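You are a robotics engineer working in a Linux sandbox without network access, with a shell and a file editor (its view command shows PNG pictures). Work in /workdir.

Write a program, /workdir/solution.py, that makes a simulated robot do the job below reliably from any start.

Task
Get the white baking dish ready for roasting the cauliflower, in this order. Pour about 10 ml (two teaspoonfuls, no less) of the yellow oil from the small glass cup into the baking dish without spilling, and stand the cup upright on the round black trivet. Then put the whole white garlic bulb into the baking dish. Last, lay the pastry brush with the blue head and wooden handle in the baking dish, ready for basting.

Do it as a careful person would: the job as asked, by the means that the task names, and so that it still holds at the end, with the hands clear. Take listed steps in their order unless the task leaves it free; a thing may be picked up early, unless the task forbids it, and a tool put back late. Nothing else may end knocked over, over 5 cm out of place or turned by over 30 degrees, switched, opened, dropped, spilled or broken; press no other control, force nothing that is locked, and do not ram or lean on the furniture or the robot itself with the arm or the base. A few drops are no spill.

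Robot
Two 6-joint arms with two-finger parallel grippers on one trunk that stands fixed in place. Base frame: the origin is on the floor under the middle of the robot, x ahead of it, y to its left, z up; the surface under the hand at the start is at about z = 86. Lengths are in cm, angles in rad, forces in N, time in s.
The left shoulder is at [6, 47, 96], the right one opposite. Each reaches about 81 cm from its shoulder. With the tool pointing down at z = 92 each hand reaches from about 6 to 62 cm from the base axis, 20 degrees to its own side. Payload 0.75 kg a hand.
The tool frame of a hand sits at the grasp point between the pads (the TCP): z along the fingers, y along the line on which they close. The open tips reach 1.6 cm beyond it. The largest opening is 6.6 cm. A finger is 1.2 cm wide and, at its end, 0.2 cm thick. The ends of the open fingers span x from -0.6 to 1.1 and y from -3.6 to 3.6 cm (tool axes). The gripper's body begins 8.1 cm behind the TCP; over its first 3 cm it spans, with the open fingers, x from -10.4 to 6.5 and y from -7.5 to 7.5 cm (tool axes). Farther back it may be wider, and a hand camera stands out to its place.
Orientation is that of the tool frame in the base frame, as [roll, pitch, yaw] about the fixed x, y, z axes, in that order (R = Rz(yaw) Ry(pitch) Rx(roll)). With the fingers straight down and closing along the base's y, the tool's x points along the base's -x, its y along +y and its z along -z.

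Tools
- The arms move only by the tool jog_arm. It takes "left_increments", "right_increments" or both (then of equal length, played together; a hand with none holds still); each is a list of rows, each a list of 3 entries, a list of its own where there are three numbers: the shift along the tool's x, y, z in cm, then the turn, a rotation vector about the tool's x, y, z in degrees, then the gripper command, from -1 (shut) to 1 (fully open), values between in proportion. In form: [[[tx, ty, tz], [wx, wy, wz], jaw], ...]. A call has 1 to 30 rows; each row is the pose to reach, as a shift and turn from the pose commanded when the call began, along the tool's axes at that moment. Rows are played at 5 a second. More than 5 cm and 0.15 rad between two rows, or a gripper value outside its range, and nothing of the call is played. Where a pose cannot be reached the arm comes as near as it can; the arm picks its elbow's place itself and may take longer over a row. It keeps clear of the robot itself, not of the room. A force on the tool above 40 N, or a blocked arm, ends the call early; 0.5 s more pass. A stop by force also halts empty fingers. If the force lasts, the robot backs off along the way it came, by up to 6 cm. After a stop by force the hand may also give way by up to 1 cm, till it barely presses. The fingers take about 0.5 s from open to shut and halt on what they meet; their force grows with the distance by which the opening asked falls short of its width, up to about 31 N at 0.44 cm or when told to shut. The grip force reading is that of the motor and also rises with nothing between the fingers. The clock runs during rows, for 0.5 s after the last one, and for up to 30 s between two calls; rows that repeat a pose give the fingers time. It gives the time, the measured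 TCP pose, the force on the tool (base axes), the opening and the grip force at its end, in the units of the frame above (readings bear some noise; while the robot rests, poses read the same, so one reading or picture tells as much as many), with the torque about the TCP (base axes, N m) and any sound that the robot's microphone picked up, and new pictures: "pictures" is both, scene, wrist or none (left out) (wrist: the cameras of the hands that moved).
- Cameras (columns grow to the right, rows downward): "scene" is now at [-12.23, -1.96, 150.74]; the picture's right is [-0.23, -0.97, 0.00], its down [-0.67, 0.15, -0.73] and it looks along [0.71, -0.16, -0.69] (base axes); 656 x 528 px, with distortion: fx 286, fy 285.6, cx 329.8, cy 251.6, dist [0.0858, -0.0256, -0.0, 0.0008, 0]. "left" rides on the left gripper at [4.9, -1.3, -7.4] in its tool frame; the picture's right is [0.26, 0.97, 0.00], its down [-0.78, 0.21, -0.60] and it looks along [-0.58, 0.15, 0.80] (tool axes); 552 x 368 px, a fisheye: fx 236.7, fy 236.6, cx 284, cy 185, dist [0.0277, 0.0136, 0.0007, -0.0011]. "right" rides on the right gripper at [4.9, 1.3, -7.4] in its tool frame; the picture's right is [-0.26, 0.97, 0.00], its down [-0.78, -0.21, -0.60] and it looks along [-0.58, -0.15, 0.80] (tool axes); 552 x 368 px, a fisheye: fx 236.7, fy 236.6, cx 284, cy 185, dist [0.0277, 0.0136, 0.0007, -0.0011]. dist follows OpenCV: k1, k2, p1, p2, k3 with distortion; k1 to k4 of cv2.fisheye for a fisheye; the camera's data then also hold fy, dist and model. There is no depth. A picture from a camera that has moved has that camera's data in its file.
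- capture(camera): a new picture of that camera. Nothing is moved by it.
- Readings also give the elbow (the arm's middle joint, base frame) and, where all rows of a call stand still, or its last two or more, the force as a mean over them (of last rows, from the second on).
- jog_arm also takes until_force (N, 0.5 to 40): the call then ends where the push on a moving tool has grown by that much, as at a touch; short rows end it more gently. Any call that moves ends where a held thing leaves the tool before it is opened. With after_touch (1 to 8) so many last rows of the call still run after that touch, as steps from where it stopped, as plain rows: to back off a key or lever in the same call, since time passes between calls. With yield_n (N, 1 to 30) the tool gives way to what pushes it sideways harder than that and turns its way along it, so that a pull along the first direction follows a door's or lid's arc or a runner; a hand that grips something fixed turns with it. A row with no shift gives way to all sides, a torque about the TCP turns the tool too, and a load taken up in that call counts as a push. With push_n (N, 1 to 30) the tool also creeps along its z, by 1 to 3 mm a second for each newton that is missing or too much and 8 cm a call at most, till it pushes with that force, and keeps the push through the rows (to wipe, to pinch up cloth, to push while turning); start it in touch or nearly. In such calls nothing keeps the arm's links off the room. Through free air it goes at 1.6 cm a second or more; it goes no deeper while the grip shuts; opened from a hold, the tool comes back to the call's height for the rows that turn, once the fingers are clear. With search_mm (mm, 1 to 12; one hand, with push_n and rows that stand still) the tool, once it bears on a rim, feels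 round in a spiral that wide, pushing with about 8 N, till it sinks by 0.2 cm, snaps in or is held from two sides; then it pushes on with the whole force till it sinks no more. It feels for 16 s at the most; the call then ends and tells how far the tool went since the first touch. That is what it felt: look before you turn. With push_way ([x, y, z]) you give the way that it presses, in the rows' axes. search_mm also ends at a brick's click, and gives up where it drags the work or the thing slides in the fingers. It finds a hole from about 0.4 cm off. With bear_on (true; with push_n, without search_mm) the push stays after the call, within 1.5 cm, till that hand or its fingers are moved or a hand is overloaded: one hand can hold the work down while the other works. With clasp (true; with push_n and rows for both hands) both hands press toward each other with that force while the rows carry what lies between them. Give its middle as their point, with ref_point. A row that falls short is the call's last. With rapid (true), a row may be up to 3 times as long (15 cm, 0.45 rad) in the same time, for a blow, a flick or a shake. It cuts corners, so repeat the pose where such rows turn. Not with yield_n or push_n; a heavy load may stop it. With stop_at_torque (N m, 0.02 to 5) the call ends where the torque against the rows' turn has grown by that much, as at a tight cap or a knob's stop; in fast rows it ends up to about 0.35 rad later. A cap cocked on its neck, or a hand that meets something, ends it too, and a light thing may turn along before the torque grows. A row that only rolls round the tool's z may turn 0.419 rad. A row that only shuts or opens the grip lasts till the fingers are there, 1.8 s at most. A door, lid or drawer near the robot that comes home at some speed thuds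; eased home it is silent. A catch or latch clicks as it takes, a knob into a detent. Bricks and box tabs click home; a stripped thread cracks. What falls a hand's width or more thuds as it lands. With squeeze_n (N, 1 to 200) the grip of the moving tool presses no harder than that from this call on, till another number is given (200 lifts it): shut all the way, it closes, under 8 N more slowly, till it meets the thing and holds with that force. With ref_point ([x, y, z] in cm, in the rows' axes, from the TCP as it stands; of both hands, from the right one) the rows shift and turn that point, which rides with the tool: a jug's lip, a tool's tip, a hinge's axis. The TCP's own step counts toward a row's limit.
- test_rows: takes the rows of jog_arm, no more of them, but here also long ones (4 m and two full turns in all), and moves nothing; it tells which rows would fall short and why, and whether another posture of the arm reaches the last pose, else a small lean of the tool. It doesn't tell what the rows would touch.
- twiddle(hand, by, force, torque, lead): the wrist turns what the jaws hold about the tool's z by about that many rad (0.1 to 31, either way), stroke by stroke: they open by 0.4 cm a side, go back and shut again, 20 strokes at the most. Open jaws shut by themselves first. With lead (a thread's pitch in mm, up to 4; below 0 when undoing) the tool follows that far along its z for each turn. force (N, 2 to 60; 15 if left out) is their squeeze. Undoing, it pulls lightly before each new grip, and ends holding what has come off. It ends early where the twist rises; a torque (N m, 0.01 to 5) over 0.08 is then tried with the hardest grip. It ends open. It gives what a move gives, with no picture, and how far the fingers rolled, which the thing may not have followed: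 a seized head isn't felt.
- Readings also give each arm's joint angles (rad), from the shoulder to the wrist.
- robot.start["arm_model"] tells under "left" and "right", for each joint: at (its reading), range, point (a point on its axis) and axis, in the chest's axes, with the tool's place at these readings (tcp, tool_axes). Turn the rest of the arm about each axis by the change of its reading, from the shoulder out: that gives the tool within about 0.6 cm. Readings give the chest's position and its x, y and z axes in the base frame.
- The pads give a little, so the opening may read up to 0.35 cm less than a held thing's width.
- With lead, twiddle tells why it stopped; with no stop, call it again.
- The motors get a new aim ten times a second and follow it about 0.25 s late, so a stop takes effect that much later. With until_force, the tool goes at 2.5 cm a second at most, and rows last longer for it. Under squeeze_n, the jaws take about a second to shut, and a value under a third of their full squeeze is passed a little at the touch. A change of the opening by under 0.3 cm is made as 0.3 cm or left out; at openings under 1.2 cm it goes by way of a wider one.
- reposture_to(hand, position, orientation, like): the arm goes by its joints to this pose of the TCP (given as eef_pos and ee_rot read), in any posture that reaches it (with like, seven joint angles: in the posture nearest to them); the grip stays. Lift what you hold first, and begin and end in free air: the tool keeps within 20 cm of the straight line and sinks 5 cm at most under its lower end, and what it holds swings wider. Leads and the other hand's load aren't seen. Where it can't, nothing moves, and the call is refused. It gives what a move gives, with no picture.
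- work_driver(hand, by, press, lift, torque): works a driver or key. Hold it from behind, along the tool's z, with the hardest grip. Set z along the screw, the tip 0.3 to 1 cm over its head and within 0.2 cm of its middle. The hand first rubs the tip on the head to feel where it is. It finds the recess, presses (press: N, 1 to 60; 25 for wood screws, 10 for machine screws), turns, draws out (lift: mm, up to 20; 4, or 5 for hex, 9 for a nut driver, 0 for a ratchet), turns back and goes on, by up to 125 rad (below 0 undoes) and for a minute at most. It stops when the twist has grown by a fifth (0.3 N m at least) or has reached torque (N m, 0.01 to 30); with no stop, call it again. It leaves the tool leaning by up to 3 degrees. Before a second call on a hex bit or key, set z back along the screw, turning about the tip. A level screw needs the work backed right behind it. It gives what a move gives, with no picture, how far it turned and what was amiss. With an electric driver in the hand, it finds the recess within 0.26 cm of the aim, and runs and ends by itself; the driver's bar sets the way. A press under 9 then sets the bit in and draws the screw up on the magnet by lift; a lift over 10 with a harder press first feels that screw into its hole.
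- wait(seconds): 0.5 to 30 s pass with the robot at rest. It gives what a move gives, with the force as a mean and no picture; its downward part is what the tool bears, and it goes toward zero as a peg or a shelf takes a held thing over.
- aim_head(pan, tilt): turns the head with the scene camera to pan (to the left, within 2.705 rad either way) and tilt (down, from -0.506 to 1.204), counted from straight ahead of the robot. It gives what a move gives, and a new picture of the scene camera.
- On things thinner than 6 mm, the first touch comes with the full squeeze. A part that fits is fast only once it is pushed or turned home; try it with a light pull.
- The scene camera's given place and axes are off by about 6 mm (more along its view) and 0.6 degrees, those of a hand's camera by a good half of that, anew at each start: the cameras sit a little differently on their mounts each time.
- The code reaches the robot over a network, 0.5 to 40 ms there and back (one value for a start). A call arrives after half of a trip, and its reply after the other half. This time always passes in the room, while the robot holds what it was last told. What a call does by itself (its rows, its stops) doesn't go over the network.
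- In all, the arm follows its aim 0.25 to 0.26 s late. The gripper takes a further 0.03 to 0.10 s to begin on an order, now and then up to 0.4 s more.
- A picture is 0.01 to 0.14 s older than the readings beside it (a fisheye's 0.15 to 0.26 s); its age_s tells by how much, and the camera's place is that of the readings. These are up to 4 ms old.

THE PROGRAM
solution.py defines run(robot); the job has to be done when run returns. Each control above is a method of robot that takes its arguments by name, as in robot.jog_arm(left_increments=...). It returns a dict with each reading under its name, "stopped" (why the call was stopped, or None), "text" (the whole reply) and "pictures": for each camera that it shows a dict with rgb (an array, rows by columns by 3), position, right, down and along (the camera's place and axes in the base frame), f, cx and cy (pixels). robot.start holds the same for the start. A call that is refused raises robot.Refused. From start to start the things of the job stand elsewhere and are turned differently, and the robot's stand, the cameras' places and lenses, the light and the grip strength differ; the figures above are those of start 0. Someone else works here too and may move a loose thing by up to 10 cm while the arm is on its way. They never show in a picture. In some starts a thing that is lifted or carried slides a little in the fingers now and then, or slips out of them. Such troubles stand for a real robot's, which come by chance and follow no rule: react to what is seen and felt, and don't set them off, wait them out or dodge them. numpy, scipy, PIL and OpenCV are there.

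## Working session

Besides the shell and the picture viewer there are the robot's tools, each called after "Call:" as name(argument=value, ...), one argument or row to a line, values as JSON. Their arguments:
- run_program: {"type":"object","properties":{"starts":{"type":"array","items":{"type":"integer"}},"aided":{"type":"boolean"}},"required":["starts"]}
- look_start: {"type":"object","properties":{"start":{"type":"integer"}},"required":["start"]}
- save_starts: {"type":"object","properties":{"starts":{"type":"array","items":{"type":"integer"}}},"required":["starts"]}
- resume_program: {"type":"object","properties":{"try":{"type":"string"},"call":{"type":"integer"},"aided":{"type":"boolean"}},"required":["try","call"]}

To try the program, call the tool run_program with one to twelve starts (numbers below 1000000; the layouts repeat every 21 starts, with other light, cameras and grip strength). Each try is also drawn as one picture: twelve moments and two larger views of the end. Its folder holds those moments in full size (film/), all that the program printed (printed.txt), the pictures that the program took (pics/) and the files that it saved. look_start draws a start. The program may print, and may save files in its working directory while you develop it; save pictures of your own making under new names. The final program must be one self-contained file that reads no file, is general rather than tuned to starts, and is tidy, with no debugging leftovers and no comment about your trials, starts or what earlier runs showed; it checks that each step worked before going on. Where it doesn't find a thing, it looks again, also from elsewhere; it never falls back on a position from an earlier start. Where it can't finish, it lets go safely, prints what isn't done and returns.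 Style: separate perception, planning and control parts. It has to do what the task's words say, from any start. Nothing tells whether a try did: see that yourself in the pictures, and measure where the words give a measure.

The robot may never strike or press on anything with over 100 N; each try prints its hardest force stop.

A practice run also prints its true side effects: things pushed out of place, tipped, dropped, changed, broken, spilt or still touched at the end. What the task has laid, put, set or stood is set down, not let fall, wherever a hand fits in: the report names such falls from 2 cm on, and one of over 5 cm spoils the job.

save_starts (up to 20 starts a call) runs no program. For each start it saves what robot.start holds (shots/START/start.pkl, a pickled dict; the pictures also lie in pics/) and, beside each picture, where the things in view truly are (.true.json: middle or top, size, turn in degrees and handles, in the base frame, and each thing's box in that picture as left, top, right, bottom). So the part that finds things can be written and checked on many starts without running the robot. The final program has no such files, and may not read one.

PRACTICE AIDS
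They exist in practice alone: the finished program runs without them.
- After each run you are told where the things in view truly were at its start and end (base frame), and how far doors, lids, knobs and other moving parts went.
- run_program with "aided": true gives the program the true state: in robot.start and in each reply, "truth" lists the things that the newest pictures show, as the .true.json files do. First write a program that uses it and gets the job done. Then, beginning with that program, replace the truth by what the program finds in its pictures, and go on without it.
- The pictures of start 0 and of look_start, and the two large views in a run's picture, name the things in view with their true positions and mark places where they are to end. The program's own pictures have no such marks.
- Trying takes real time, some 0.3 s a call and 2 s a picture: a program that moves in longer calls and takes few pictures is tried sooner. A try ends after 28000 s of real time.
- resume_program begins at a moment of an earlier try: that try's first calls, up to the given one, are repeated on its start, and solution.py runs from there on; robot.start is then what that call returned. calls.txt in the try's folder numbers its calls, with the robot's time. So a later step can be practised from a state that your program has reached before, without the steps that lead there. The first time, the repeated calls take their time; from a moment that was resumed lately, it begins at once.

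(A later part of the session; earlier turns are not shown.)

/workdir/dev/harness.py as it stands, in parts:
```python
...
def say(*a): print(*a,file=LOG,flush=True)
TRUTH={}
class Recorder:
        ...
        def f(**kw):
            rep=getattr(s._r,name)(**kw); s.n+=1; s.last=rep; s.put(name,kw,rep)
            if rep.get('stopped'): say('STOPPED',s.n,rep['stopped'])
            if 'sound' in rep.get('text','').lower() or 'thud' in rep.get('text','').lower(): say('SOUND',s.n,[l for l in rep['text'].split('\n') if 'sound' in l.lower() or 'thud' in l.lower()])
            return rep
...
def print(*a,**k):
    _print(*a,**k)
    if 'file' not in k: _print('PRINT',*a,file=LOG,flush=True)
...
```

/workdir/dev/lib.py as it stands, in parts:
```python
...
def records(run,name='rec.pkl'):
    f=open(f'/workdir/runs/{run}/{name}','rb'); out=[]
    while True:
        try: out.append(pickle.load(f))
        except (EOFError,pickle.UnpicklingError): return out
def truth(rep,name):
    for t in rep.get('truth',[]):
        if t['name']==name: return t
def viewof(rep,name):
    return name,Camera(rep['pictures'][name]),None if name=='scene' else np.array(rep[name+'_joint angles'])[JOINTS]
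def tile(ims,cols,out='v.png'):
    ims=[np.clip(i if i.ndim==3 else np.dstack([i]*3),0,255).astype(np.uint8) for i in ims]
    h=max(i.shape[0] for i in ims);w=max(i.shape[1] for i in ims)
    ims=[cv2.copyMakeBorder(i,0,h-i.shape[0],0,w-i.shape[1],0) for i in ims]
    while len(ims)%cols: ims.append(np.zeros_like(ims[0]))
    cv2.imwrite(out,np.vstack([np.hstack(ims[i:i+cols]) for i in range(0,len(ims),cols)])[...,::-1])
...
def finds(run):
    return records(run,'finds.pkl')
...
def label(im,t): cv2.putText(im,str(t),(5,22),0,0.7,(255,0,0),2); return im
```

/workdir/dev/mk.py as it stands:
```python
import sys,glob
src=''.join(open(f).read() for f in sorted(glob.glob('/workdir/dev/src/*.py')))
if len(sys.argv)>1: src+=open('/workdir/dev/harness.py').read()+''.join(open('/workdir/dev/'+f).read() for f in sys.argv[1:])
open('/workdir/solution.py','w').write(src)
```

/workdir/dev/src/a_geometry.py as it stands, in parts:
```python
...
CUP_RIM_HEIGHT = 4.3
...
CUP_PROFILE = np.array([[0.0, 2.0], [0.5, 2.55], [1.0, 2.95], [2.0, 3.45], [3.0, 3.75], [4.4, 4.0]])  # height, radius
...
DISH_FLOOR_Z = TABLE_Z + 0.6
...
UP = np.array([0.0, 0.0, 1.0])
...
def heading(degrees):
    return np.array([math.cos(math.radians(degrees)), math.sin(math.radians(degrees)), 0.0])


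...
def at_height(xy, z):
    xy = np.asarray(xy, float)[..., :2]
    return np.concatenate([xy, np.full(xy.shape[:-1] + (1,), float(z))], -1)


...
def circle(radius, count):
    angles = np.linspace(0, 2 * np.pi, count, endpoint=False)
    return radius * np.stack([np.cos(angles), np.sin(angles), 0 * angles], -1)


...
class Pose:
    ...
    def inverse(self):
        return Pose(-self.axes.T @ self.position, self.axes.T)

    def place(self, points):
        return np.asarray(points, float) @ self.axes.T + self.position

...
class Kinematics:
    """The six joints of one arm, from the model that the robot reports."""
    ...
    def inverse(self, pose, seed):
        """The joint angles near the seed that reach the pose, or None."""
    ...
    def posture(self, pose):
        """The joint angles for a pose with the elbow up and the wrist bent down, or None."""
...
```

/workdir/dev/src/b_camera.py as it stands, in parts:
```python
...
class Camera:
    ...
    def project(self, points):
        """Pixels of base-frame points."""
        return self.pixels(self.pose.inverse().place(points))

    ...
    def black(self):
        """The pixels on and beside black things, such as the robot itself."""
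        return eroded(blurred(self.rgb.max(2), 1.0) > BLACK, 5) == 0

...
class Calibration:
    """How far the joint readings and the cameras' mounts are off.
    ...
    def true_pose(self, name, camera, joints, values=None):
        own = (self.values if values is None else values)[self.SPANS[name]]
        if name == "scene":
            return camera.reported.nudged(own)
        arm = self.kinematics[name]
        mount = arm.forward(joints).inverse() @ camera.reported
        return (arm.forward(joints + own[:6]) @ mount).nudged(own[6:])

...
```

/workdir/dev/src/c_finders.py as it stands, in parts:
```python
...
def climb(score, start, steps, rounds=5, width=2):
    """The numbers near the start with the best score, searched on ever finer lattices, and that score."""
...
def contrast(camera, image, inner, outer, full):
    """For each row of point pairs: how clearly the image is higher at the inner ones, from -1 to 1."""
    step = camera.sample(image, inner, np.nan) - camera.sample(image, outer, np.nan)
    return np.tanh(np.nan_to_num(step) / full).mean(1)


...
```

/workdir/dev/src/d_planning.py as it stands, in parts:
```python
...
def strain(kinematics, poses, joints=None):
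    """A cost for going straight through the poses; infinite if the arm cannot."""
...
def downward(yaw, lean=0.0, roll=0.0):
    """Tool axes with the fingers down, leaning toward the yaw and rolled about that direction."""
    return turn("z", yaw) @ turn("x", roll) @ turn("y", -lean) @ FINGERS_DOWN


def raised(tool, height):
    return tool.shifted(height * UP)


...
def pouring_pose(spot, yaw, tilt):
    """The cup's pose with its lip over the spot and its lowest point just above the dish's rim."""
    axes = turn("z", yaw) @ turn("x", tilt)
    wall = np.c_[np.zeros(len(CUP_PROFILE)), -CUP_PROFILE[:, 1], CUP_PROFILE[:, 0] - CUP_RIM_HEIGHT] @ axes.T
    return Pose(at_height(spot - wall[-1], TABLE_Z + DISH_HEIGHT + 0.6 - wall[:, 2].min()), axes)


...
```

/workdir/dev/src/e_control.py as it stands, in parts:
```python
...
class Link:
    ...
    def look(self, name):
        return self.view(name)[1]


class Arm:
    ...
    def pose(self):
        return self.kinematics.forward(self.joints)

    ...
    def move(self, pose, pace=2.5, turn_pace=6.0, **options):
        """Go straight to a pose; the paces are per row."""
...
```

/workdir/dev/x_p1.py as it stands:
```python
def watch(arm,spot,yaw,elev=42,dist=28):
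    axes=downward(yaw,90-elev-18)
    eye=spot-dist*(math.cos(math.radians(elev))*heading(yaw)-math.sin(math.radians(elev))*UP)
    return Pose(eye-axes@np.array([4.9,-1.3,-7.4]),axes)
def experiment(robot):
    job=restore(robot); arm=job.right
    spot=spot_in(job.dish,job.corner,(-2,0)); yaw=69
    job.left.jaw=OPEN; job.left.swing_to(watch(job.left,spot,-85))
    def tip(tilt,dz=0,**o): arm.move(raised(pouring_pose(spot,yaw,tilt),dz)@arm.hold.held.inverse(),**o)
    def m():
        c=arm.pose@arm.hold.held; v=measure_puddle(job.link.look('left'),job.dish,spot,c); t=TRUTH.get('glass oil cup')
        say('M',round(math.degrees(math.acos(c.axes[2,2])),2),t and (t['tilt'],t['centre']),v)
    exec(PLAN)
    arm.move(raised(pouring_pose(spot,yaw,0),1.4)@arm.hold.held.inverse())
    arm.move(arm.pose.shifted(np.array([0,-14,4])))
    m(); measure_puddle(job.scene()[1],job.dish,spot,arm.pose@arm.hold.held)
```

View /workdir/dev/v.png

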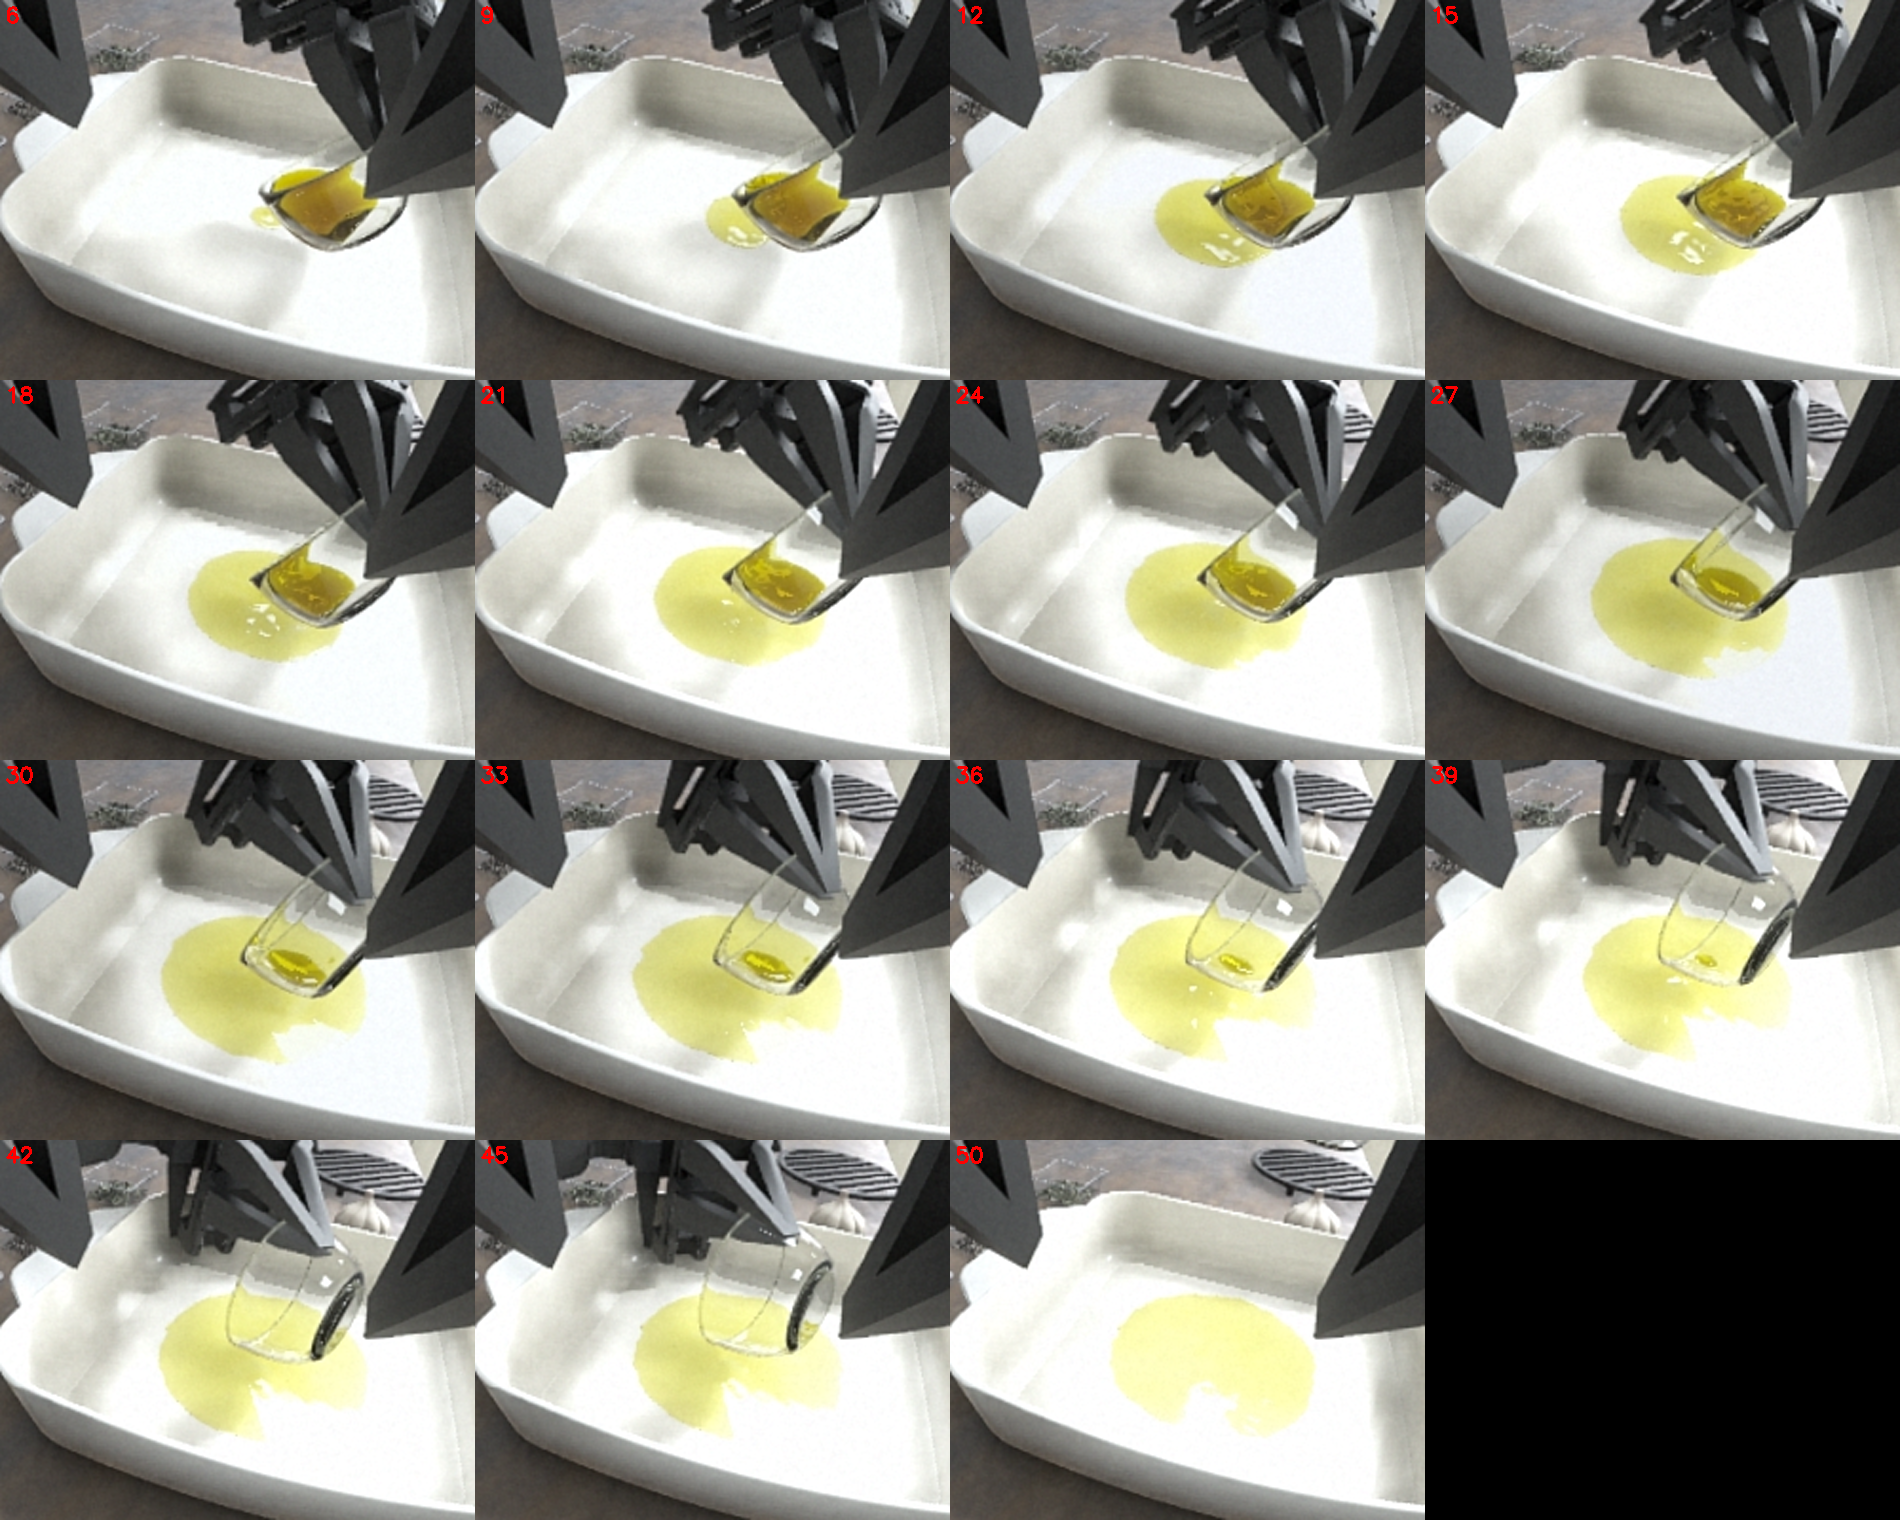

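```bash
cd /workdir/dev; cp ../runs/016_start15/cal.npy ../runs/024_start15/; cat > pud2.py <<'EOF'
from lib import *
st=records('016_start15')[0][4]; K={h:Kinematics(st,h) for h in ('right','left')}; cal=Calibration(K); cal.values=np.load('/workdir/runs/016_start15/cal.npy')
def load(run):
    R=records(run); F={f[1]:f for f in finds(run) if f[0]=='measure_puddle'}; last={**st}; out=[]
    for n,name,tag,kw,rep in R:
        last={**last,**rep}
        if name=='capture' and n in F:
            v=viewof(last,kw['camera']); v[1].pose=cal.true_pose(*v); a=F[n][4]
            out.append((n,v[1],Pose(*a[0]),a[1],Pose(*a[2])))
    return out
def fitc(c,dish,spot,cup):
    clear=1-c.black.astype(np.uint8)
    wall=np.concatenate([circle(r+0.4,24)+(h-CUP_RIM_HEIGHT)*UP for h,r in CUP_PROFILE])
    cv2.fillConvexPoly(clear,cv2.convexHull(c.project(cup.place(wall)).astype(np.int32)),0)
    y=1-c.rgb[...,2]/(c.rgb[...,:2].mean(2)+1); y=np.where(clear>0,np.clip(y,0.04,0.3),np.nan).astype(np.float32)
    ring=circle(1,72)
    def score(p):
        mid=at_height(p[:,None,:2],DISH_FLOOR_Z+0.1)
        return contrast(c,y,mid+ring*(p[:,2,None,None]-0.12),mid+ring*(p[:,2,None,None]+0.12),0.2)
    P=np.array([[spot[0]+a,spot[1]+b,r] for a in np.arange(-2,2.1,.25) for b in np.arange(-2,2.1,.25) for r in np.arange(0.6,7.5,.15)])
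    s=np.concatenate([score(P[i:i+4000]) for i in range(0,len(P),4000)])
    return climb(score,P[s.argmax()],[.12,.12,.08])
if __name__=='__main__':
    D=[]
    for n,c,dish,spot,cup in load(sys.argv[1]):
        p,q=fitc(c,dish,spot,cup); t=math.degrees(math.acos(cup.axes[2,2])); print(n,c.fisheye,round(t,2),(p[:2]-spot[:2]),round(p[2],2),'area %.1f'%(np.pi*p[2]**2),'ml %.2f'%(np.pi*p[2]**2*.227),round(q,2)); D.append((t,np.pi*p[2]**2))
    np.save('area.npy',D)
EOF
python pud2.py 024_start15
cat > cupv.py <<'EOF'
from lib import *
def model(wall,base,prof=CUP_PROFILE):
    g=np.arange(-4,4,.05)+.025; z=np.arange(base,4.4,.04)+.02
    r=np.interp(z,*prof.T)-wall*np.hypot(1,np.gradient(np.interp(z,*prof.T),z)); 
    half=np.sqrt(np.maximum(r[:,None]**2-g[None]**2,0)); w=2*half*.05*.04
    def V(t,men=0):
        t=math.radians(t); h=g[None]*math.sin(t)+z[:,None]*math.cos(t); lip=-(4-wall)*math.sin(t)+4.4*math.cos(t)+men
        return w[h<lip].sum()
    return V
if __name__=='__main__':
    D=np.load('area.npy')[1:14]; 
    for wall in (.15,.25,.35):
      for base in (.3,.5,.8):
        for men in (0,.1,.2,.3):
            V=model(wall,base); v=np.array([V(t-0.8,men) for t,a in D]); A=np.c_[np.ones(len(D)),-v]; co=np.linalg.lstsq(A,D[:,1],rcond=None)[0]
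            print(wall,base,men,'film %.3f'%(1/co[1]),'V0 %.1f'%(co[0]/co[1]),'rms %.2f'%np.std(A@co-D[:,1]))
EOF
python cupv.py
```

```text
6 True 45.92 [ 0.43 -0.13] 0.29 area 0.3 ml 0.06 0.28
9 True 49.17 [-0.44 -0.2 ] 2.32 area 16.9 ml 3.84 0.33
12 True 51.96 [-0.38 -0.29] 3.87 area 46.9 ml 10.65 0.44
15 True 54.64 [-0.41 -0.21] 4.33 area 58.9 ml 13.37 0.43
18 True 57.86 [-0.39 -0.21] 4.77 area 71.3 ml 16.19 0.42
21 True 61.04 [-0.27 -0.24] 5.16 area 83.6 ml 18.99 0.42
24 True 64.09 [-0.32 -0.28] 5.48 area 94.2 ml 21.38 0.41
27 True 68.43 [-0.32 -0.28] 6.0 area 113.1 ml 25.67 0.41
30 True 72.01 [-0.32 -0.2 ] 6.25 area 122.7 ml 27.86 0.41
33 True 75.96 [-0.29 -0.17] 6.32 area 125.5 ml 28.48 0.39
36 True 79.95 [-0.28 -0.14] 6.28 area 123.7 ml 28.08 0.34
39 True 85.07 [-0.26 -0.15] 6.31 area 125.1 ml 28.39 0.32
42 True 89.98 [-0.27 -0.17] 6.36 area 127.1 ml 28.85 0.31
45 True 95.86 [-0.23 -0.25] 6.35 area 126.7 ml 28.76 0.29
50 True 0.26 [-0.3  -0.27] 6.24 area 122.3 ml 27.77 0.42
51 False 0.26 [-0.35 -0.4 ] 6.29 area 124.1 ml 28.17 0.3
0.15 0.3 0 film 0.177 V0 22.1 rms 3.44
0.15 0.3 0.1 film 0.201 V0 25.6 rms 3.22
0.15 0.3 0.2 film 0.226 V0 29.3 rms 3.68
0.15 0.3 0.3 film 0.251 V0 33.2 rms 4.45
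0.15 0.5 0 film 0.165 V0 20.7 rms 3.26
0.15 0.5 0.1 film 0.188 V0 24.0 rms 3.25
0.15 0.5 0.2 film 0.212 V0 27.6 rms 3.88
0.15 0.5 0.3 film 0.236 V0 31.3 rms 4.73
0.15 0.8 0 film 0.145 V0 18.2 rms 3.09
0.15 0.8 0.1 film 0.166 V0 21.3 rms 3.42
0.15 0.8 0.2 film 0.188 V0 24.6 rms 4.26
0.15 0.8 0.3 film 0.210 V0 28.1 rms 5.18
0.25 0.3 0 film 0.171 V0 21.3 rms 3.51
0.25 0.3 0.1 film 0.195 V0 24.7 rms 3.23
0.25 0.3 0.2 film 0.219 V0 28.3 rms 3.65
0.25 0.3 0.3 film 0.243 V0 32.1 rms 4.41
0.25 0.5 0 film 0.160 V0 20.0 rms 3.31
0.25 0.5 0.1 film 0.183 V0 23.3 rms 3.23
0.25 0.5 0.2 film 0.206 V0 26.7 rms 3.83
0.25 0.5 0.3 film 0.229 V0 30.4 rms 4.69
0.25 0.8 0 film 0.141 V0 17.7 rms 3.11
0.25 0.8 0.1 film 0.162 V0 20.7 rms 3.38
0.25 0.8 0.2 film 0.183 V0 24.0 rms 4.21
0.25 0.8 0.3 film 0.205 V0 27.3 rms 5.14
0.35 0.3 0 film 0.165 V0 20.5 rms 3.58
0.35 0.3 0.1 film 0.188 V0 23.8 rms 3.24
0.35 0.3 0.2 film 0.211 V0 27.4 rms 3.63
0.35 0.3 0.3 film 0.235 V0 31.0 rms 4.38
0.35 0.5 0 film 0.154 V0 19.3 rms 3.37
0.35 0.5 0.1 film 0.177 V0 22.5 rms 3.22
0.35 0.5 0.2 film 0.199 V0 25.9 rms 3.80
0.35 0.5 0.3 film 0.222 V0 29.4 rms 4.65
0.35 0.8 0 film 0.136 V0 17.1 rms 3.14
0.35 0.8 0.1 film 0.157 V0 20.1 rms 3.36
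0.35 0.8 0.2 film 0.178 V0 23.3 rms 4.16
0.35 0.8 0.3 film 0.199 V0 26.6 rms 5.10
```

```bash
cd /workdir/dev; cat > x_plan.py <<'EOF'
PLAN='''
up=raised(pouring_pose(spot,yaw,0),4.0)
def level():
    arm.move(raised(pouring_pose(spot,yaw,0),1.4)@arm.hold.held.inverse(),turn_pace=4.0); arm.move(up@arm.hold.held.inverse())
    m()
    axes=downward(-70,62); eye=up.position+np.array([0,0,-2.4])-16.5*heading(-70)
    job.left.move(Pose(eye-axes@np.array([4.9,-1.3,-7.4]),axes)); robot.wait(seconds=1.5)
    job.link.look('left'); job.link.look('right'); say('L',robot.n,TRUTH.get('glass oil cup'))
    job.left.move(watch(job.left,spot,-85))
level()
for t in (51,60,92):
    tip(30,turn_pace=4.0); tip(41,-4.2,pace=1.0); tip(t,-4.2,turn_pace=2.0,hold=0); robot.wait(seconds=3); tip(27,-2,turn_pace=4.0,hold=0)
    level()
'''
EOF
sed -i 's/exec(PLAN)/exec(PLAN,{**globals(),**locals()})/' x_p1.py
python - <<'EOF'
from lib import *
K=Kinematics(records('016_start15')[0][4],'left')
axes=downward(-70,62); eye=np.array([34.8,-2.6,98])-16.5*heading(-70); print(K.posture(Pose(eye-axes@np.array([4.9,-1.3,-7.4]),axes)))
EOF
python res.py 016_start15 52 x_p1.py x_plan.py
```

```text
[ 0.87  0.09  2.09  1.85  0.32 -2.04]
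```

```bash
cd /workdir/dev; python - <<'EOF'
from lib import *
K=Kinematics(records('016_start15')[0][4],'left')
spot=np.array([38.5,-4,86.6])
def watch(spot,yaw,elev=42,dist=28):
    axes=downward(yaw,90-elev-18)
    eye=spot-dist*(math.cos(math.radians(elev))*heading(yaw)-math.sin(math.radians(elev))*UP)
    return Pose(eye-axes@np.array([4.9,-1.3,-7.4]),axes)
for h in (-70,-80,-90):
  for lean in (45,52,60):
    axes=downward(h,lean); eye=np.array([34.8,-2.6,98])-16.5*heading(h); p=Pose(eye-axes@np.array([4.9,-1.3,-7.4]),axes); print(h,lean,K.posture(p),strain(K,[watch(spot,-85),p]))
EOF
```

```text
-70 45 [ 0.9   0.14  1.94  0.64  0.38 -0.84] 0.22518329418265481
-70 52 [ 0.89  0.11  2.    1.07  0.3  -1.26] 1.0275350333715587
-70 60 [ 0.88  0.09  2.07  1.71  0.3  -1.9 ] 0.9866403444673943
-80 45 [ 0.81  0.19  1.86  0.83  0.55 -1.19] 0.0
-80 52 [ 0.79  0.17  1.92  1.13  0.52 -1.48] 0.0
-80 60 [ 0.77  0.15  1.99  1.49  0.54 -1.82] 0.0
-90 45 [ 0.74  0.27  1.74  0.88  0.74 -1.38] 0.0
-90 52 [ 0.72  0.25  1.8   1.09  0.73 -1.58] 0.0
-90 60 [ 0.69  0.24  1.86  1.34  0.76 -1.81] 0.0
```

```bash
cd /workdir/dev; sed -i 's/downward(-70,62)/downward(-85,58)/; s/heading(-70)/heading(-85)/' x_plan.py; python res.py 016_start15 52 x_p1.py x_plan.py
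```

```text
(no output)
```

Call:
resume_program(
  try="016_start15",
  call=52,
  aided=true,
)

```text
start 15: the program ran to its end; ended at 184 s after 52 calls; force stops 0; side effects: oil cup is still touched; picture: runs/025_start15/film.png
truly, at the start (base frame, cm): glass oil cup middle [66.6, -20.1, 88.2], turned 88.0 degrees; baking dish middle [37.3, -4.0, 88.7], turned -179.0 degrees; trivet middle [32.9, -43.5, 86.9], turned -135.0 degrees; garlic bulb middle [33.4, -24.8, 88.6], turned 71.0 degrees; pastry brush middle [39.1, 24.6, 86.6], turned 133.0 degrees; hot plate dial middle [59.4, 55.5, 89.2], turned to -0.0 degrees (shut 0.0, open -240.0); steel pot middle [73.5, 58.5, 99.9], turned -90.0 degrees; seasoning dish middle [58.2, -21.8, 87.2], turned -91.0 degrees; pepper dish middle [58.8, -9.8, 87.2], turned -90.0 degrees; hot plate middle [73.4, 58.5, 89.7], turned -90.0 degrees
truly, at the end (base frame, cm): glass oil cup middle [34.8, -17.0, 99.8], turned 115.0 degrees; baking dish middle [37.3, -4.0, 88.7], turned -179.0 degrees; trivet middle [32.9, -43.5, 86.9], turned -135.0 degrees; garlic bulb middle [33.4, -24.8, 88.6], turned 71.0 degrees; pastry brush middle [39.1, 24.6, 86.6], turned 133.0 degrees; salt dish middle [59.0, 1.0, 87.2], turned -91.0 degrees; pepper dish middle [58.8, -9.8, 87.2], turned -90.0 degrees; seasoning dish middle [58.2, -21.8, 87.2], turned -91.0 degrees; cauliflower middle [77.6, 20.5, 91.2], turned -90.0 degrees; parmesan bowl middle [79.0, 5.7, 88.2], turned -90.0 degrees; butter bowl middle [78.0, -6.9, 88.1], turned -90.0 degrees; butter pat middle [78.2, -8.5, 87.6]
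truly, parts that move: hot plate dial turns from 0 (shut) to -240 (open) degrees: -0 at the start, -0 to -0 on the way, -0 at the end
```

```bash
cd /workdir/dev; grep -E '^[ML]|STOP|puddle s' /workdir/runs/025_start15/log.txt | cut -c1-160; python pud2.py 025_start15; python - <<'EOF'
from lib import *
R=records('025_start15'); F={f[1] for f in finds('025_start15')}
L=[label(cv2.resize(rep['pictures']['left']['rgb'][::-1,::-1][130:290,190:350].copy(),None,fx=3,fy=3,interpolation=cv2.INTER_CUBIC),n) for n,name,tag,kw,rep in R if name=='capture' and kw['camera']=='left' and n not in F]
Q=[label(cv2.resize(rep['pictures']['right']['rgb'][0:300,50:350].copy(),None,fx=1.6,fy=1.6,interpolation=cv2.INTER_CUBIC),n) for n,name,tag,kw,rep in R if name=='capture' and kw['camera']=='right' and n not in F]
tile(L+Q,4)
EOF
```

```text
M 0.47 (3, [34.9, -3.0, 99.0]) 0.0
L 8 {'name': 'glass oil cup', 'centre': [34.9, -2.9, 99.3], 'size': [8.0, 8.0, 4.4], 'yaw': 114.0, 'tilt': 3, 'foot_top_z': [96.8, 101.8]}
M 0.24 (3, [35.1, -2.9, 98.5]) 9.055030000000002
L 21 {'name': 'glass oil cup', 'centre': [35.1, -2.9, 98.8], 'size': [8.0, 8.0, 4.4], 'yaw': 114.0, 'tilt': 3, 'foot_top_z': [96.3, 101.2]}
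M 0.34 (3, [34.9, -2.8, 98.7]) 18.366570000000003
L 34 {'name': 'glass oil cup', 'centre': [34.9, -2.8, 98.9], 'size': [8.0, 8.0, 4.4], 'yaw': 115.0, 'tilt': 3, 'foot_top_z': [96.4, 101.4]}
M 0.2 (3, [34.9, -2.9, 98.4]) 27.432950000000005
L 47 {'name': 'glass oil cup', 'centre': [34.9, -2.9, 98.7], 'size': [8.0, 8.0, 4.4], 'yaw': 115.0, 'tilt': 4, 'foot_top_z': [96.2, 101.2]}
M 0.84 (3, [34.8, -17.0, 99.8]) 28.829000000000008
    measure_puddle s 31.21 q0.00 0.0s | true None
4 True 0.47 [-1.8  -0.55] 6.82 area 146.1 ml 33.17 0.0
17 True 0.24 [-0.23 -0.35] 3.65 area 41.9 ml 9.50 0.41
30 True 0.34 [-0.11 -0.24] 5.48 area 94.3 ml 21.42 0.41
43 True 0.2 [ 0.   -0.27] 6.76 area 143.6 ml 32.59 0.4
51 True 0.84 [ 0.01 -0.23] 6.72 area 141.9 ml 32.20 0.47
52 False 0.84 [-0.01 -0.37] 6.8 area 145.3 ml 32.98 0.32
```

View /workdir/dev/v.png

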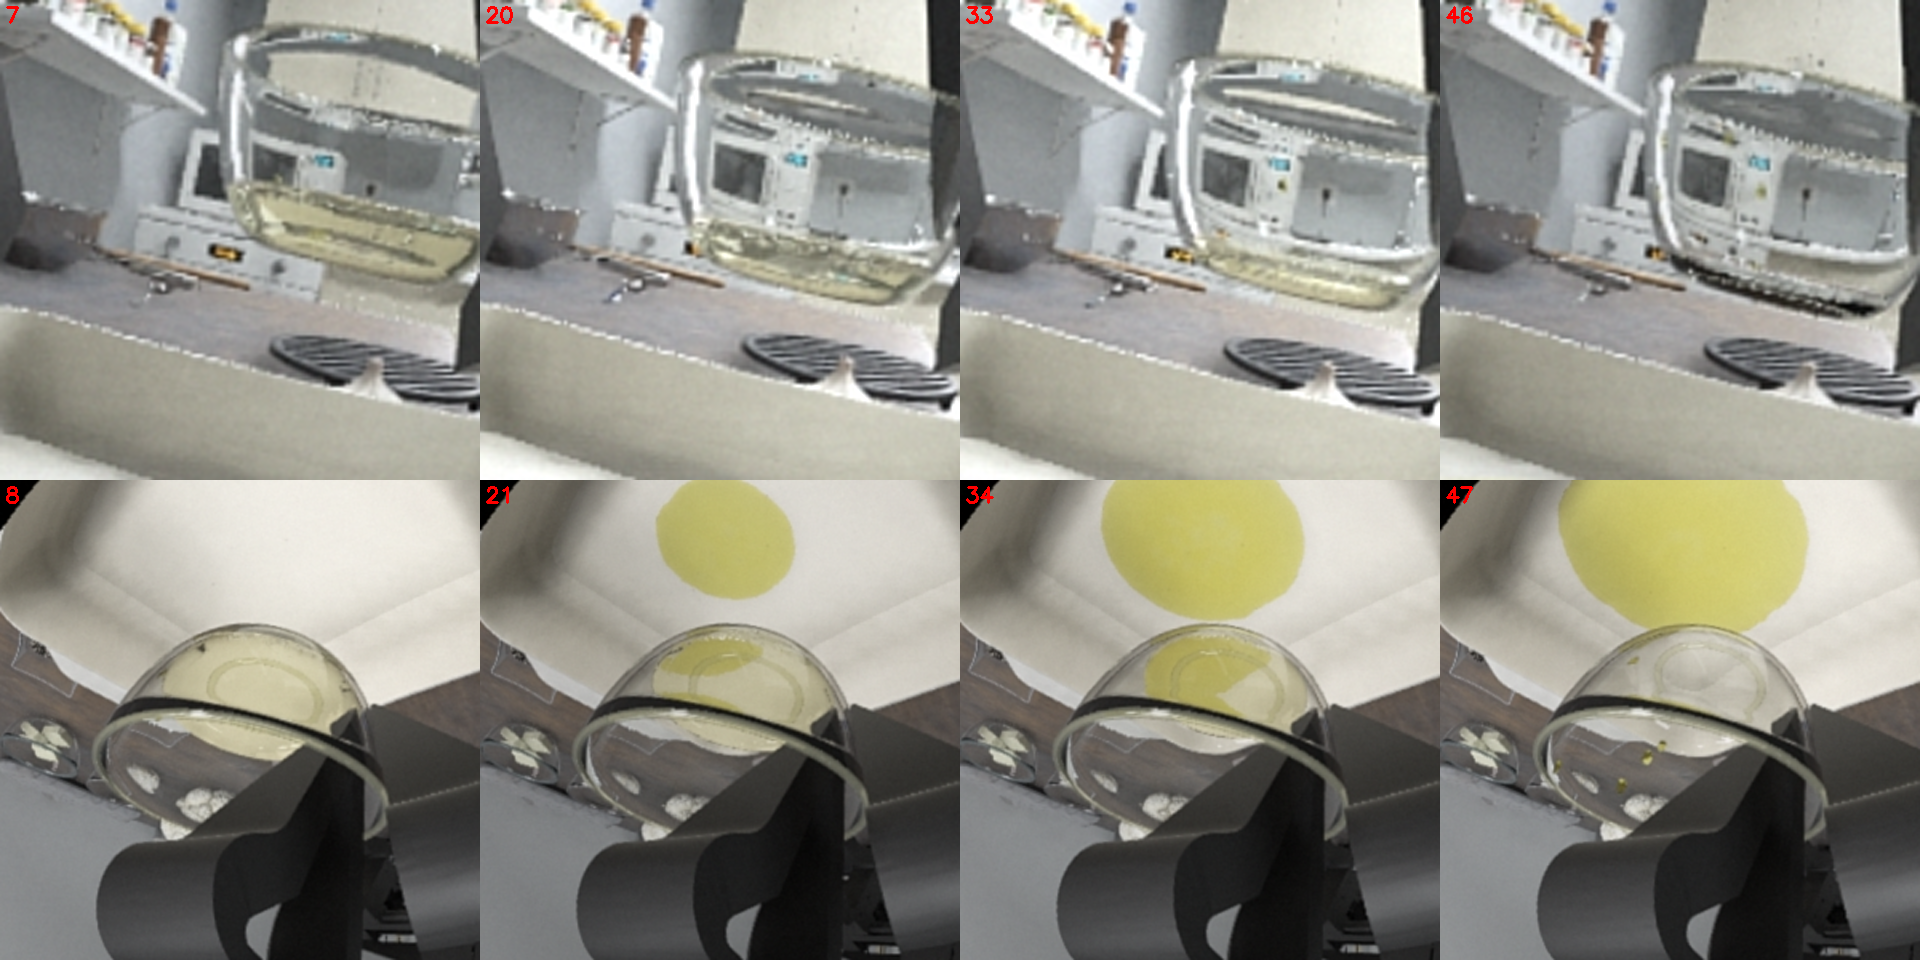

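```bash
cd /workdir/dev; cat > lev.py <<'EOF'
from pud2 import *
run='025_start15'; R=records(run); F={f[1] for f in finds(run)}; last={**st}; ims=[]
for n,name,tag,kw,rep in R:
    last={**last,**rep}
    if name=='capture' and kw['camera']=='left' and n not in F:
        v=viewof(last,'left'); c=v[1]; c.pose=cal.true_pose(*v)
        t=[truth(r[4],'glass oil cup') for r in R if r[0]==n+1][0]; ce=np.array(t['centre'])
        d=ce-c.pose.position; print(n,ce,d,np.linalg.norm(d)); d[2]=0; d/=np.linalg.norm(d); s=np.cross(d,UP)
        u=np.arange(-5,5,.0125); z=np.arange(3.2,-3.2,-.0125)
        P=ce+u[None,:,None]*s+z[:,None,None]*UP
        px=c.project(P).astype(np.float32); im=cv2.remap(c.rgb,px[...,0],px[...,1],cv2.INTER_CUBIC); im=np.clip(im,0,255).astype(np.uint8).copy()
        for k in np.arange(-3,3.1,.5):
            y=int((3.2-k)/.0125); cv2.line(im,(0,y),(30,y),(255,0,0),1); cv2.line(im,(395,y),(405,y),(255,0,0),1); cv2.line(im,(770,y),(800,y),(255,0,0),1); cv2.putText(im,'%.1f'%k,(32,y+4),0,.45,(255,0,0),1)
        for k in range(-4,5): x=int((k+5)/.0125); cv2.line(im,(x,495),(x,512),(255,0,0),1)
        ims.append(im)
tile(ims,2)
EOF
python lev.py
```

```text
7 [34.9 -2.9 99.3] [  1.38 -16.65   1.22] 16.750462926027417
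20 [35.1 -2.9 98.8] [  1.82 -16.83   0.61] 16.943385702649802
33 [34.9 -2.8 98.9] [  1.59 -16.78   0.63] 16.870637533917947
46 [34.9 -2.9 98.7] [  1.52 -16.8    0.45] 16.871231620808263
```

View /workdir/dev/v.png

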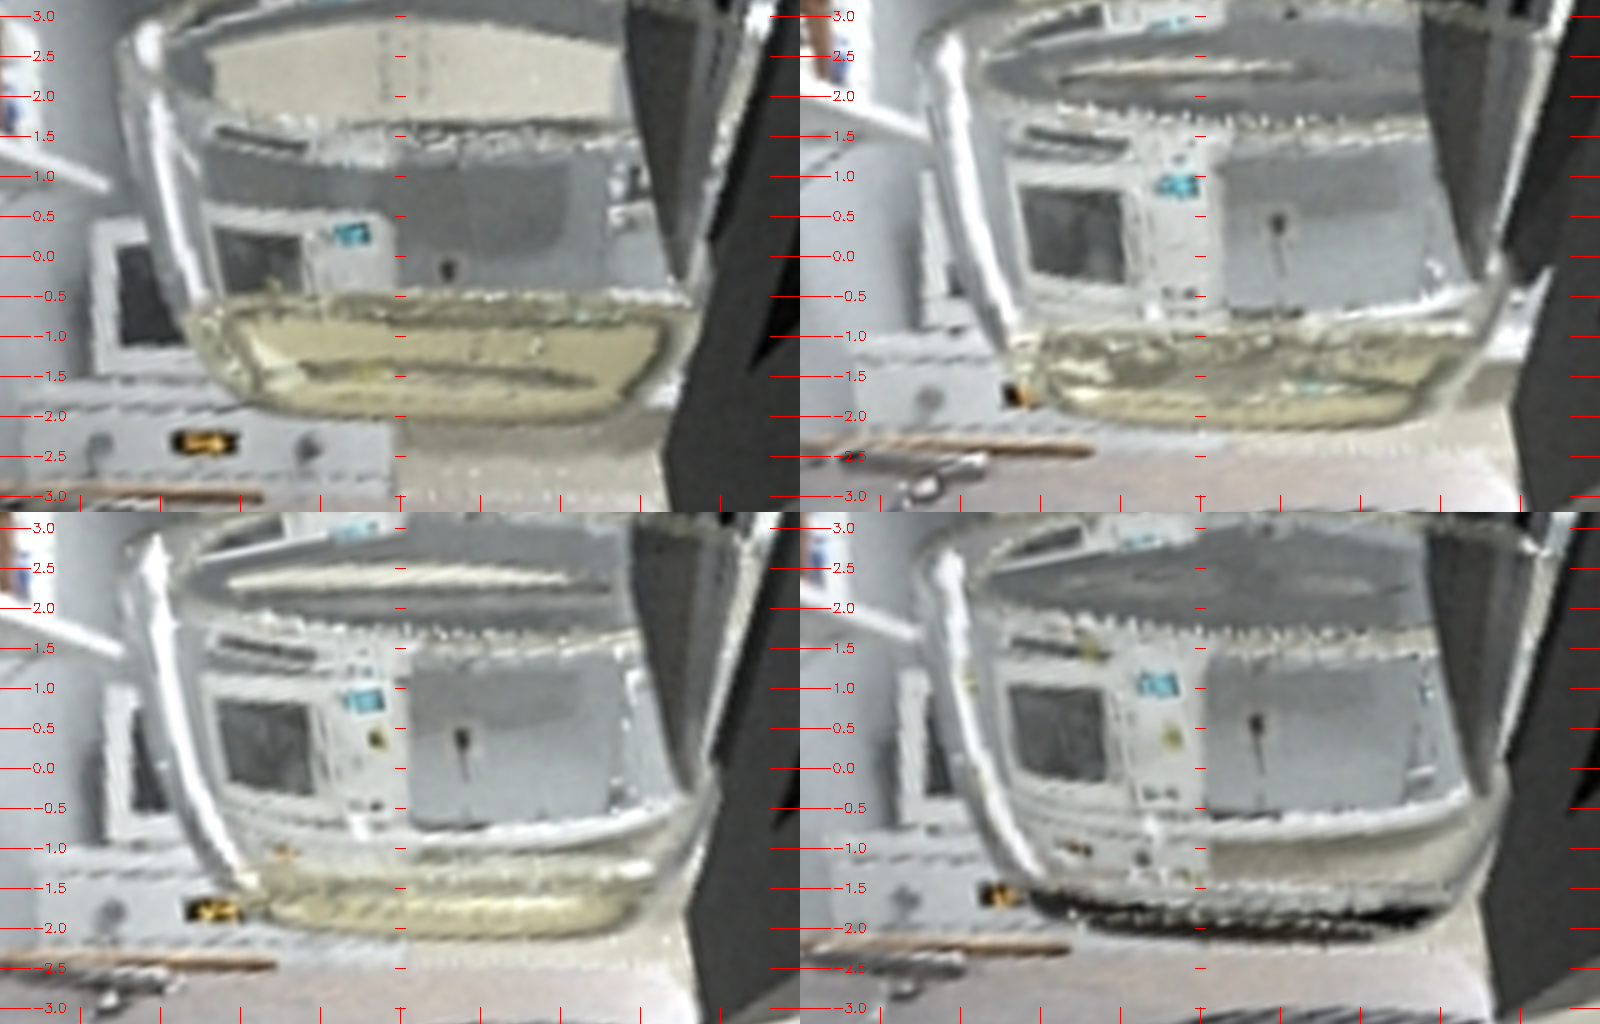

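```bash
cd /workdir/dev; cat fake.py; python - <<'EOF'
from lib import *
for s in range(21):
    T={}
    for f in glob.glob(f'/workdir/shots/{s}/pics/*.true.json'):
        d=json.load(open(f)); d=d if isinstance(d,list) else d.get('things',d)
        for t in d: T[t['name']]=t
    g=lambda k:(T[k]['centre'][:2],T[k].get('yaw')) if k in T else None
    print(s,'dish',g('baking dish'),'cup',g('glass oil cup'),'sp',[T[k]['centre'][:2] for k in T if k.endswith(' dish') and k!='baking dish'],'tr',g('trivet'),'g',g('garlic bulb'),'b',g('pastry brush'))
print({k:t['size'] for k,t in T.items() if 'size' in t})
EOF
```

```text
# kinematic stand-in for the robot: catches crashes and unreachable poses offline
import sys,os,runpy,pickle,json,numpy as np
os.makedirs('/tmp/fake',exist_ok=True); os.chdir('/tmp/fake')
G=runpy.run_path('/workdir/solution.py'); G=G['run'].__globals__
class Fake:
    class Refused(Exception): pass
    def __init__(s,n):
        s.start=pickle.load(open(f'/workdir/shots/{n}/start.pkl','rb')); th={}
        for c in ('scene','right','left'):
            for t in json.load(open(f'/workdir/shots/{n}/pics/000_{c}.true.json'))['things']: th[t['name']]=t
        s.start['truth']=list(th.values()); s.r=dict(s.start); s.K={h:G['Kinematics'](s.start,h) for h in('left','right')}
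    def jog_arm(s,**kw):
        for h in s.K:
            if h+'_increments' in kw:
                rows=kw[h+'_increments']; assert 0<len(rows)<=30
                q=np.array(s.r[h+'_joint angles'])[G['JOINTS']]; p=s.K[h].forward(q); last=p
                for t,w,j in rows:
                    n=p.nudged(np.r_[t,np.radians(w)]); d,a=last.gap(n); assert d<5 and a<.15,(d,a); last=n
                    q=s.K[h].inverse(n,q); assert q is not None
                    if abs(q[4])<0.15: print('near singular',q)
                s.r[h+'_joint angles']=np.insert(q,2,0).tolist(); s.r['time_s']=round(s.r['time_s']+len(rows)/5+.5,1)
        return dict(s.r)
    def __getattr__(s,n): return lambda **kw: dict(s.r)
G['Calibration'].fit=lambda s,v: {'right':999,'left':999,'scene':999}
for n in sys.argv[1:]:
    f=Fake(n)
    try: G['run'](f); print(n,'ok',f.r['time_s'])
    except (G['Trouble'],KeyError) as e: print(n,repr(e))
0 dish ([35.4, -1.8], -171.0) cup ([78.0, -29.3], 175.0) sp [[58.2, -26.8], [58.8, -14.8]] tr ([35.0, -48.8], 35.0) g ([34.1, -29.1], 96.0) b ([46.0, 23.8], -42.0)
1 dish ([38.0, -6.0], -90.0) cup ([75.5, -28.5], 64.0) sp [[58.2, -26.8], [58.8, -14.8], [59.0, -4.0]] tr ([54.5, -41.7], 79.0) g ([38.2, -35.6], -128.0) b ([40.0, 20.0], -10.0)
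2 dish ([33.3, -1.5], -101.0) cup ([73.3, -22.0], -168.0) sp [[58.2, -21.8], [58.8, -9.8]] tr ([39.5, -45.3], -45.0) g ([37.6, -23.1], -83.0) b ([39.5, 22.9], -163.0)
3 dish ([37.9, -0.7], -86.0) cup ([73.1, -24.3], -148.0) sp [[58.2, -26.8], [58.8, -14.8], [59.0, -4.0]] tr ([54.7, -42.9], -177.0) g ([38.2, -35.4], 175.0) b ([46.8, 27.6], -155.0)
4 dish ([35.5, 10.4], -174.0) cup ([74.1, -18.3], 172.0) sp [[59.0, 6.0], [58.8, -4.8]] tr ([36.5, -36.1], 33.0) g ([35.8, -16.8], -123.0) b ([47.6, 36.7], 139.0)
5 dish ([37.1, -2.6], 113.0) cup ([74.3, -26.7], -59.0) sp [[58.2, -26.8], [58.8, -14.8], [59.0, -4.0]] tr ([52.2, -40.7], 179.0) g ([38.7, -27.6], 3.0) b ([43.2, 28.6], 128.0)
6 dish ([35.4, -1.2], 0.0) cup ([77.2, -23.5], 100.0) sp [[58.2, -21.8], [58.8, -9.8]] tr ([32.6, -44.8], 13.0) g ([32.0, -21.3], -163.0) b ([30.7, 30.9], 6.0)
7 dish ([35.4, -9.8], 1.0) cup ([69.8, -26.6], 34.0) sp [[58.2, -26.9], [58.8, -14.8]] tr ([34.8, -50.0], -5.0) g ([38.6, -29.1], 160.0) b ([46.4, 23.7], 20.0)
8 dish ([34.9, -8.9], 174.0) cup ([72.7, -23.3], -14.0) sp [[58.2, -26.9], [58.8, -14.8]] tr ([41.8, -47.2], -14.0) g ([33.6, -28.2], 72.0) b ([43.1, 18.0], 161.0)
9 dish ([36.2, -12.8], 173.0) cup ([78.8, -28.2], 127.0) sp [[58.2, -26.9], [58.8, -14.8]] tr ([41.0, -50.5], -9.0) g ([34.5, -30.3], -168.0) b ([34.5, 28.2], -82.0)
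10 dish ([34.5, 4.5], -2.0) cup ([68.8, -24.1], 179.0) sp [[59.0, 1.0], [58.8, -9.8]] tr ([42.1, -39.1], 171.0) g ([30.7, -15.1], -101.0) b ([40.2, 30.0], 159.0)
11 dish ([40.8, 11.9], -89.0) cup ([68.4, -10.6], -23.0) sp [[59.0, 11.0], [58.8, 0.2]] tr ([38.9, -30.5], -87.0) g ([30.7, -11.4], 26.0) b ([36.7, 36.1], 2.0)
12 dish ([42.5, -4.7], 87.0) cup ([73.1, -34.8], -82.0) sp [[63.2, -26.9], [63.8, -14.8], [64.0, -4.0]] tr ([36.8, -45.4], 167.0) g ([47.5, -28.1], 145.0) b ([45.6, 24.0], -102.0)
13 dish ([38.0, -1.0], -90.0) cup ([74.8, -22.3], 58.0) sp [[58.2, -21.8], [59.0, 1.0], [58.8, -9.8]] tr ([38.8, -41.4], 154.0) g ([38.0, -24.3], 14.0) b ([48.7, 21.8], 166.0)
14 dish ([43.0, -6.0], -90.0) cup ([79.3, -28.6], 169.0) sp [[63.2, -26.8], [63.8, -14.8]] tr ([55.8, -42.8], 82.0) g ([34.0, -36.9], -95.0) b ([37.1, 20.7], -38.0)
15 dish ([37.3, -4.0], -179.0) cup ([66.6, -20.1], 88.0) sp [[58.2, -21.8], [58.8, -9.8]] tr ([32.9, -43.5], -135.0) g ([33.4, -24.8], 71.0) b ([39.1, 24.6], 133.0)
16 dish ([37.0, 3.0], -83.0) cup ([69.1, -18.2], -83.0) sp [[59.0, 6.0], [58.8, -4.8]] tr ([31.5, -34.7], -12.0) g ([32.3, -18.6], -110.0) b ([35.1, 34.5], 74.0)
17 dish ([36.2, 0.2], -107.0) cup ([69.6, -21.9], 53.0) sp [[59.0, 1.0], [58.2, -21.9], [58.8, -9.8]] tr ([32.3, -42.0], -129.0) g ([42.5, -23.4], -31.0) b ([37.6, 25.2], -176.0)
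18 dish ([39.2, -10.1], 99.0) cup ([79.2, -24.2], -17.0) sp [[63.2, -26.9], [63.8, -14.8]] tr ([59.8, -42.4], -84.0) g ([42.3, -36.9], 171.0) b ([50.9, 26.5], 103.0)
19 dish ([38.6, -11.2], 1.0) cup ([68.0, -27.0], -26.0) sp [[58.2, -26.9], [58.8, -14.8], [59.0, -4.0]] tr ([40.0, -48.2], -27.0) g ([29.5, -28.8], 68.0) b ([51.3, 18.1], 171.0)
20 dish ([36.3, 2.3], -167.0) cup ([67.1, -15.8], 178.0) sp [[58.2, -21.8], [58.8, -9.8], [59.0, 1.0]] tr ([48.9, -36.4], 173.0) g ([30.0, -20.8], -27.0) b ([48.2, 24.9], -8.0)
{'glass oil cup': [8.0, 8.0, 4.4], 'baking dish': [31.0, 22.0, 5.5], 'trivet': [18.0, 18.0, 1.8], 'garlic bulb': [5.6, 5.6, 5.1], 'pastry brush': [20.6, 3.6, 1.1], 'seasoning dish': [6.0, 6.0, 2.5], 'pepper dish': [6.0, 6.0, 2.5], 'salt dish': [6.0, 6.0, 2.5]}
```

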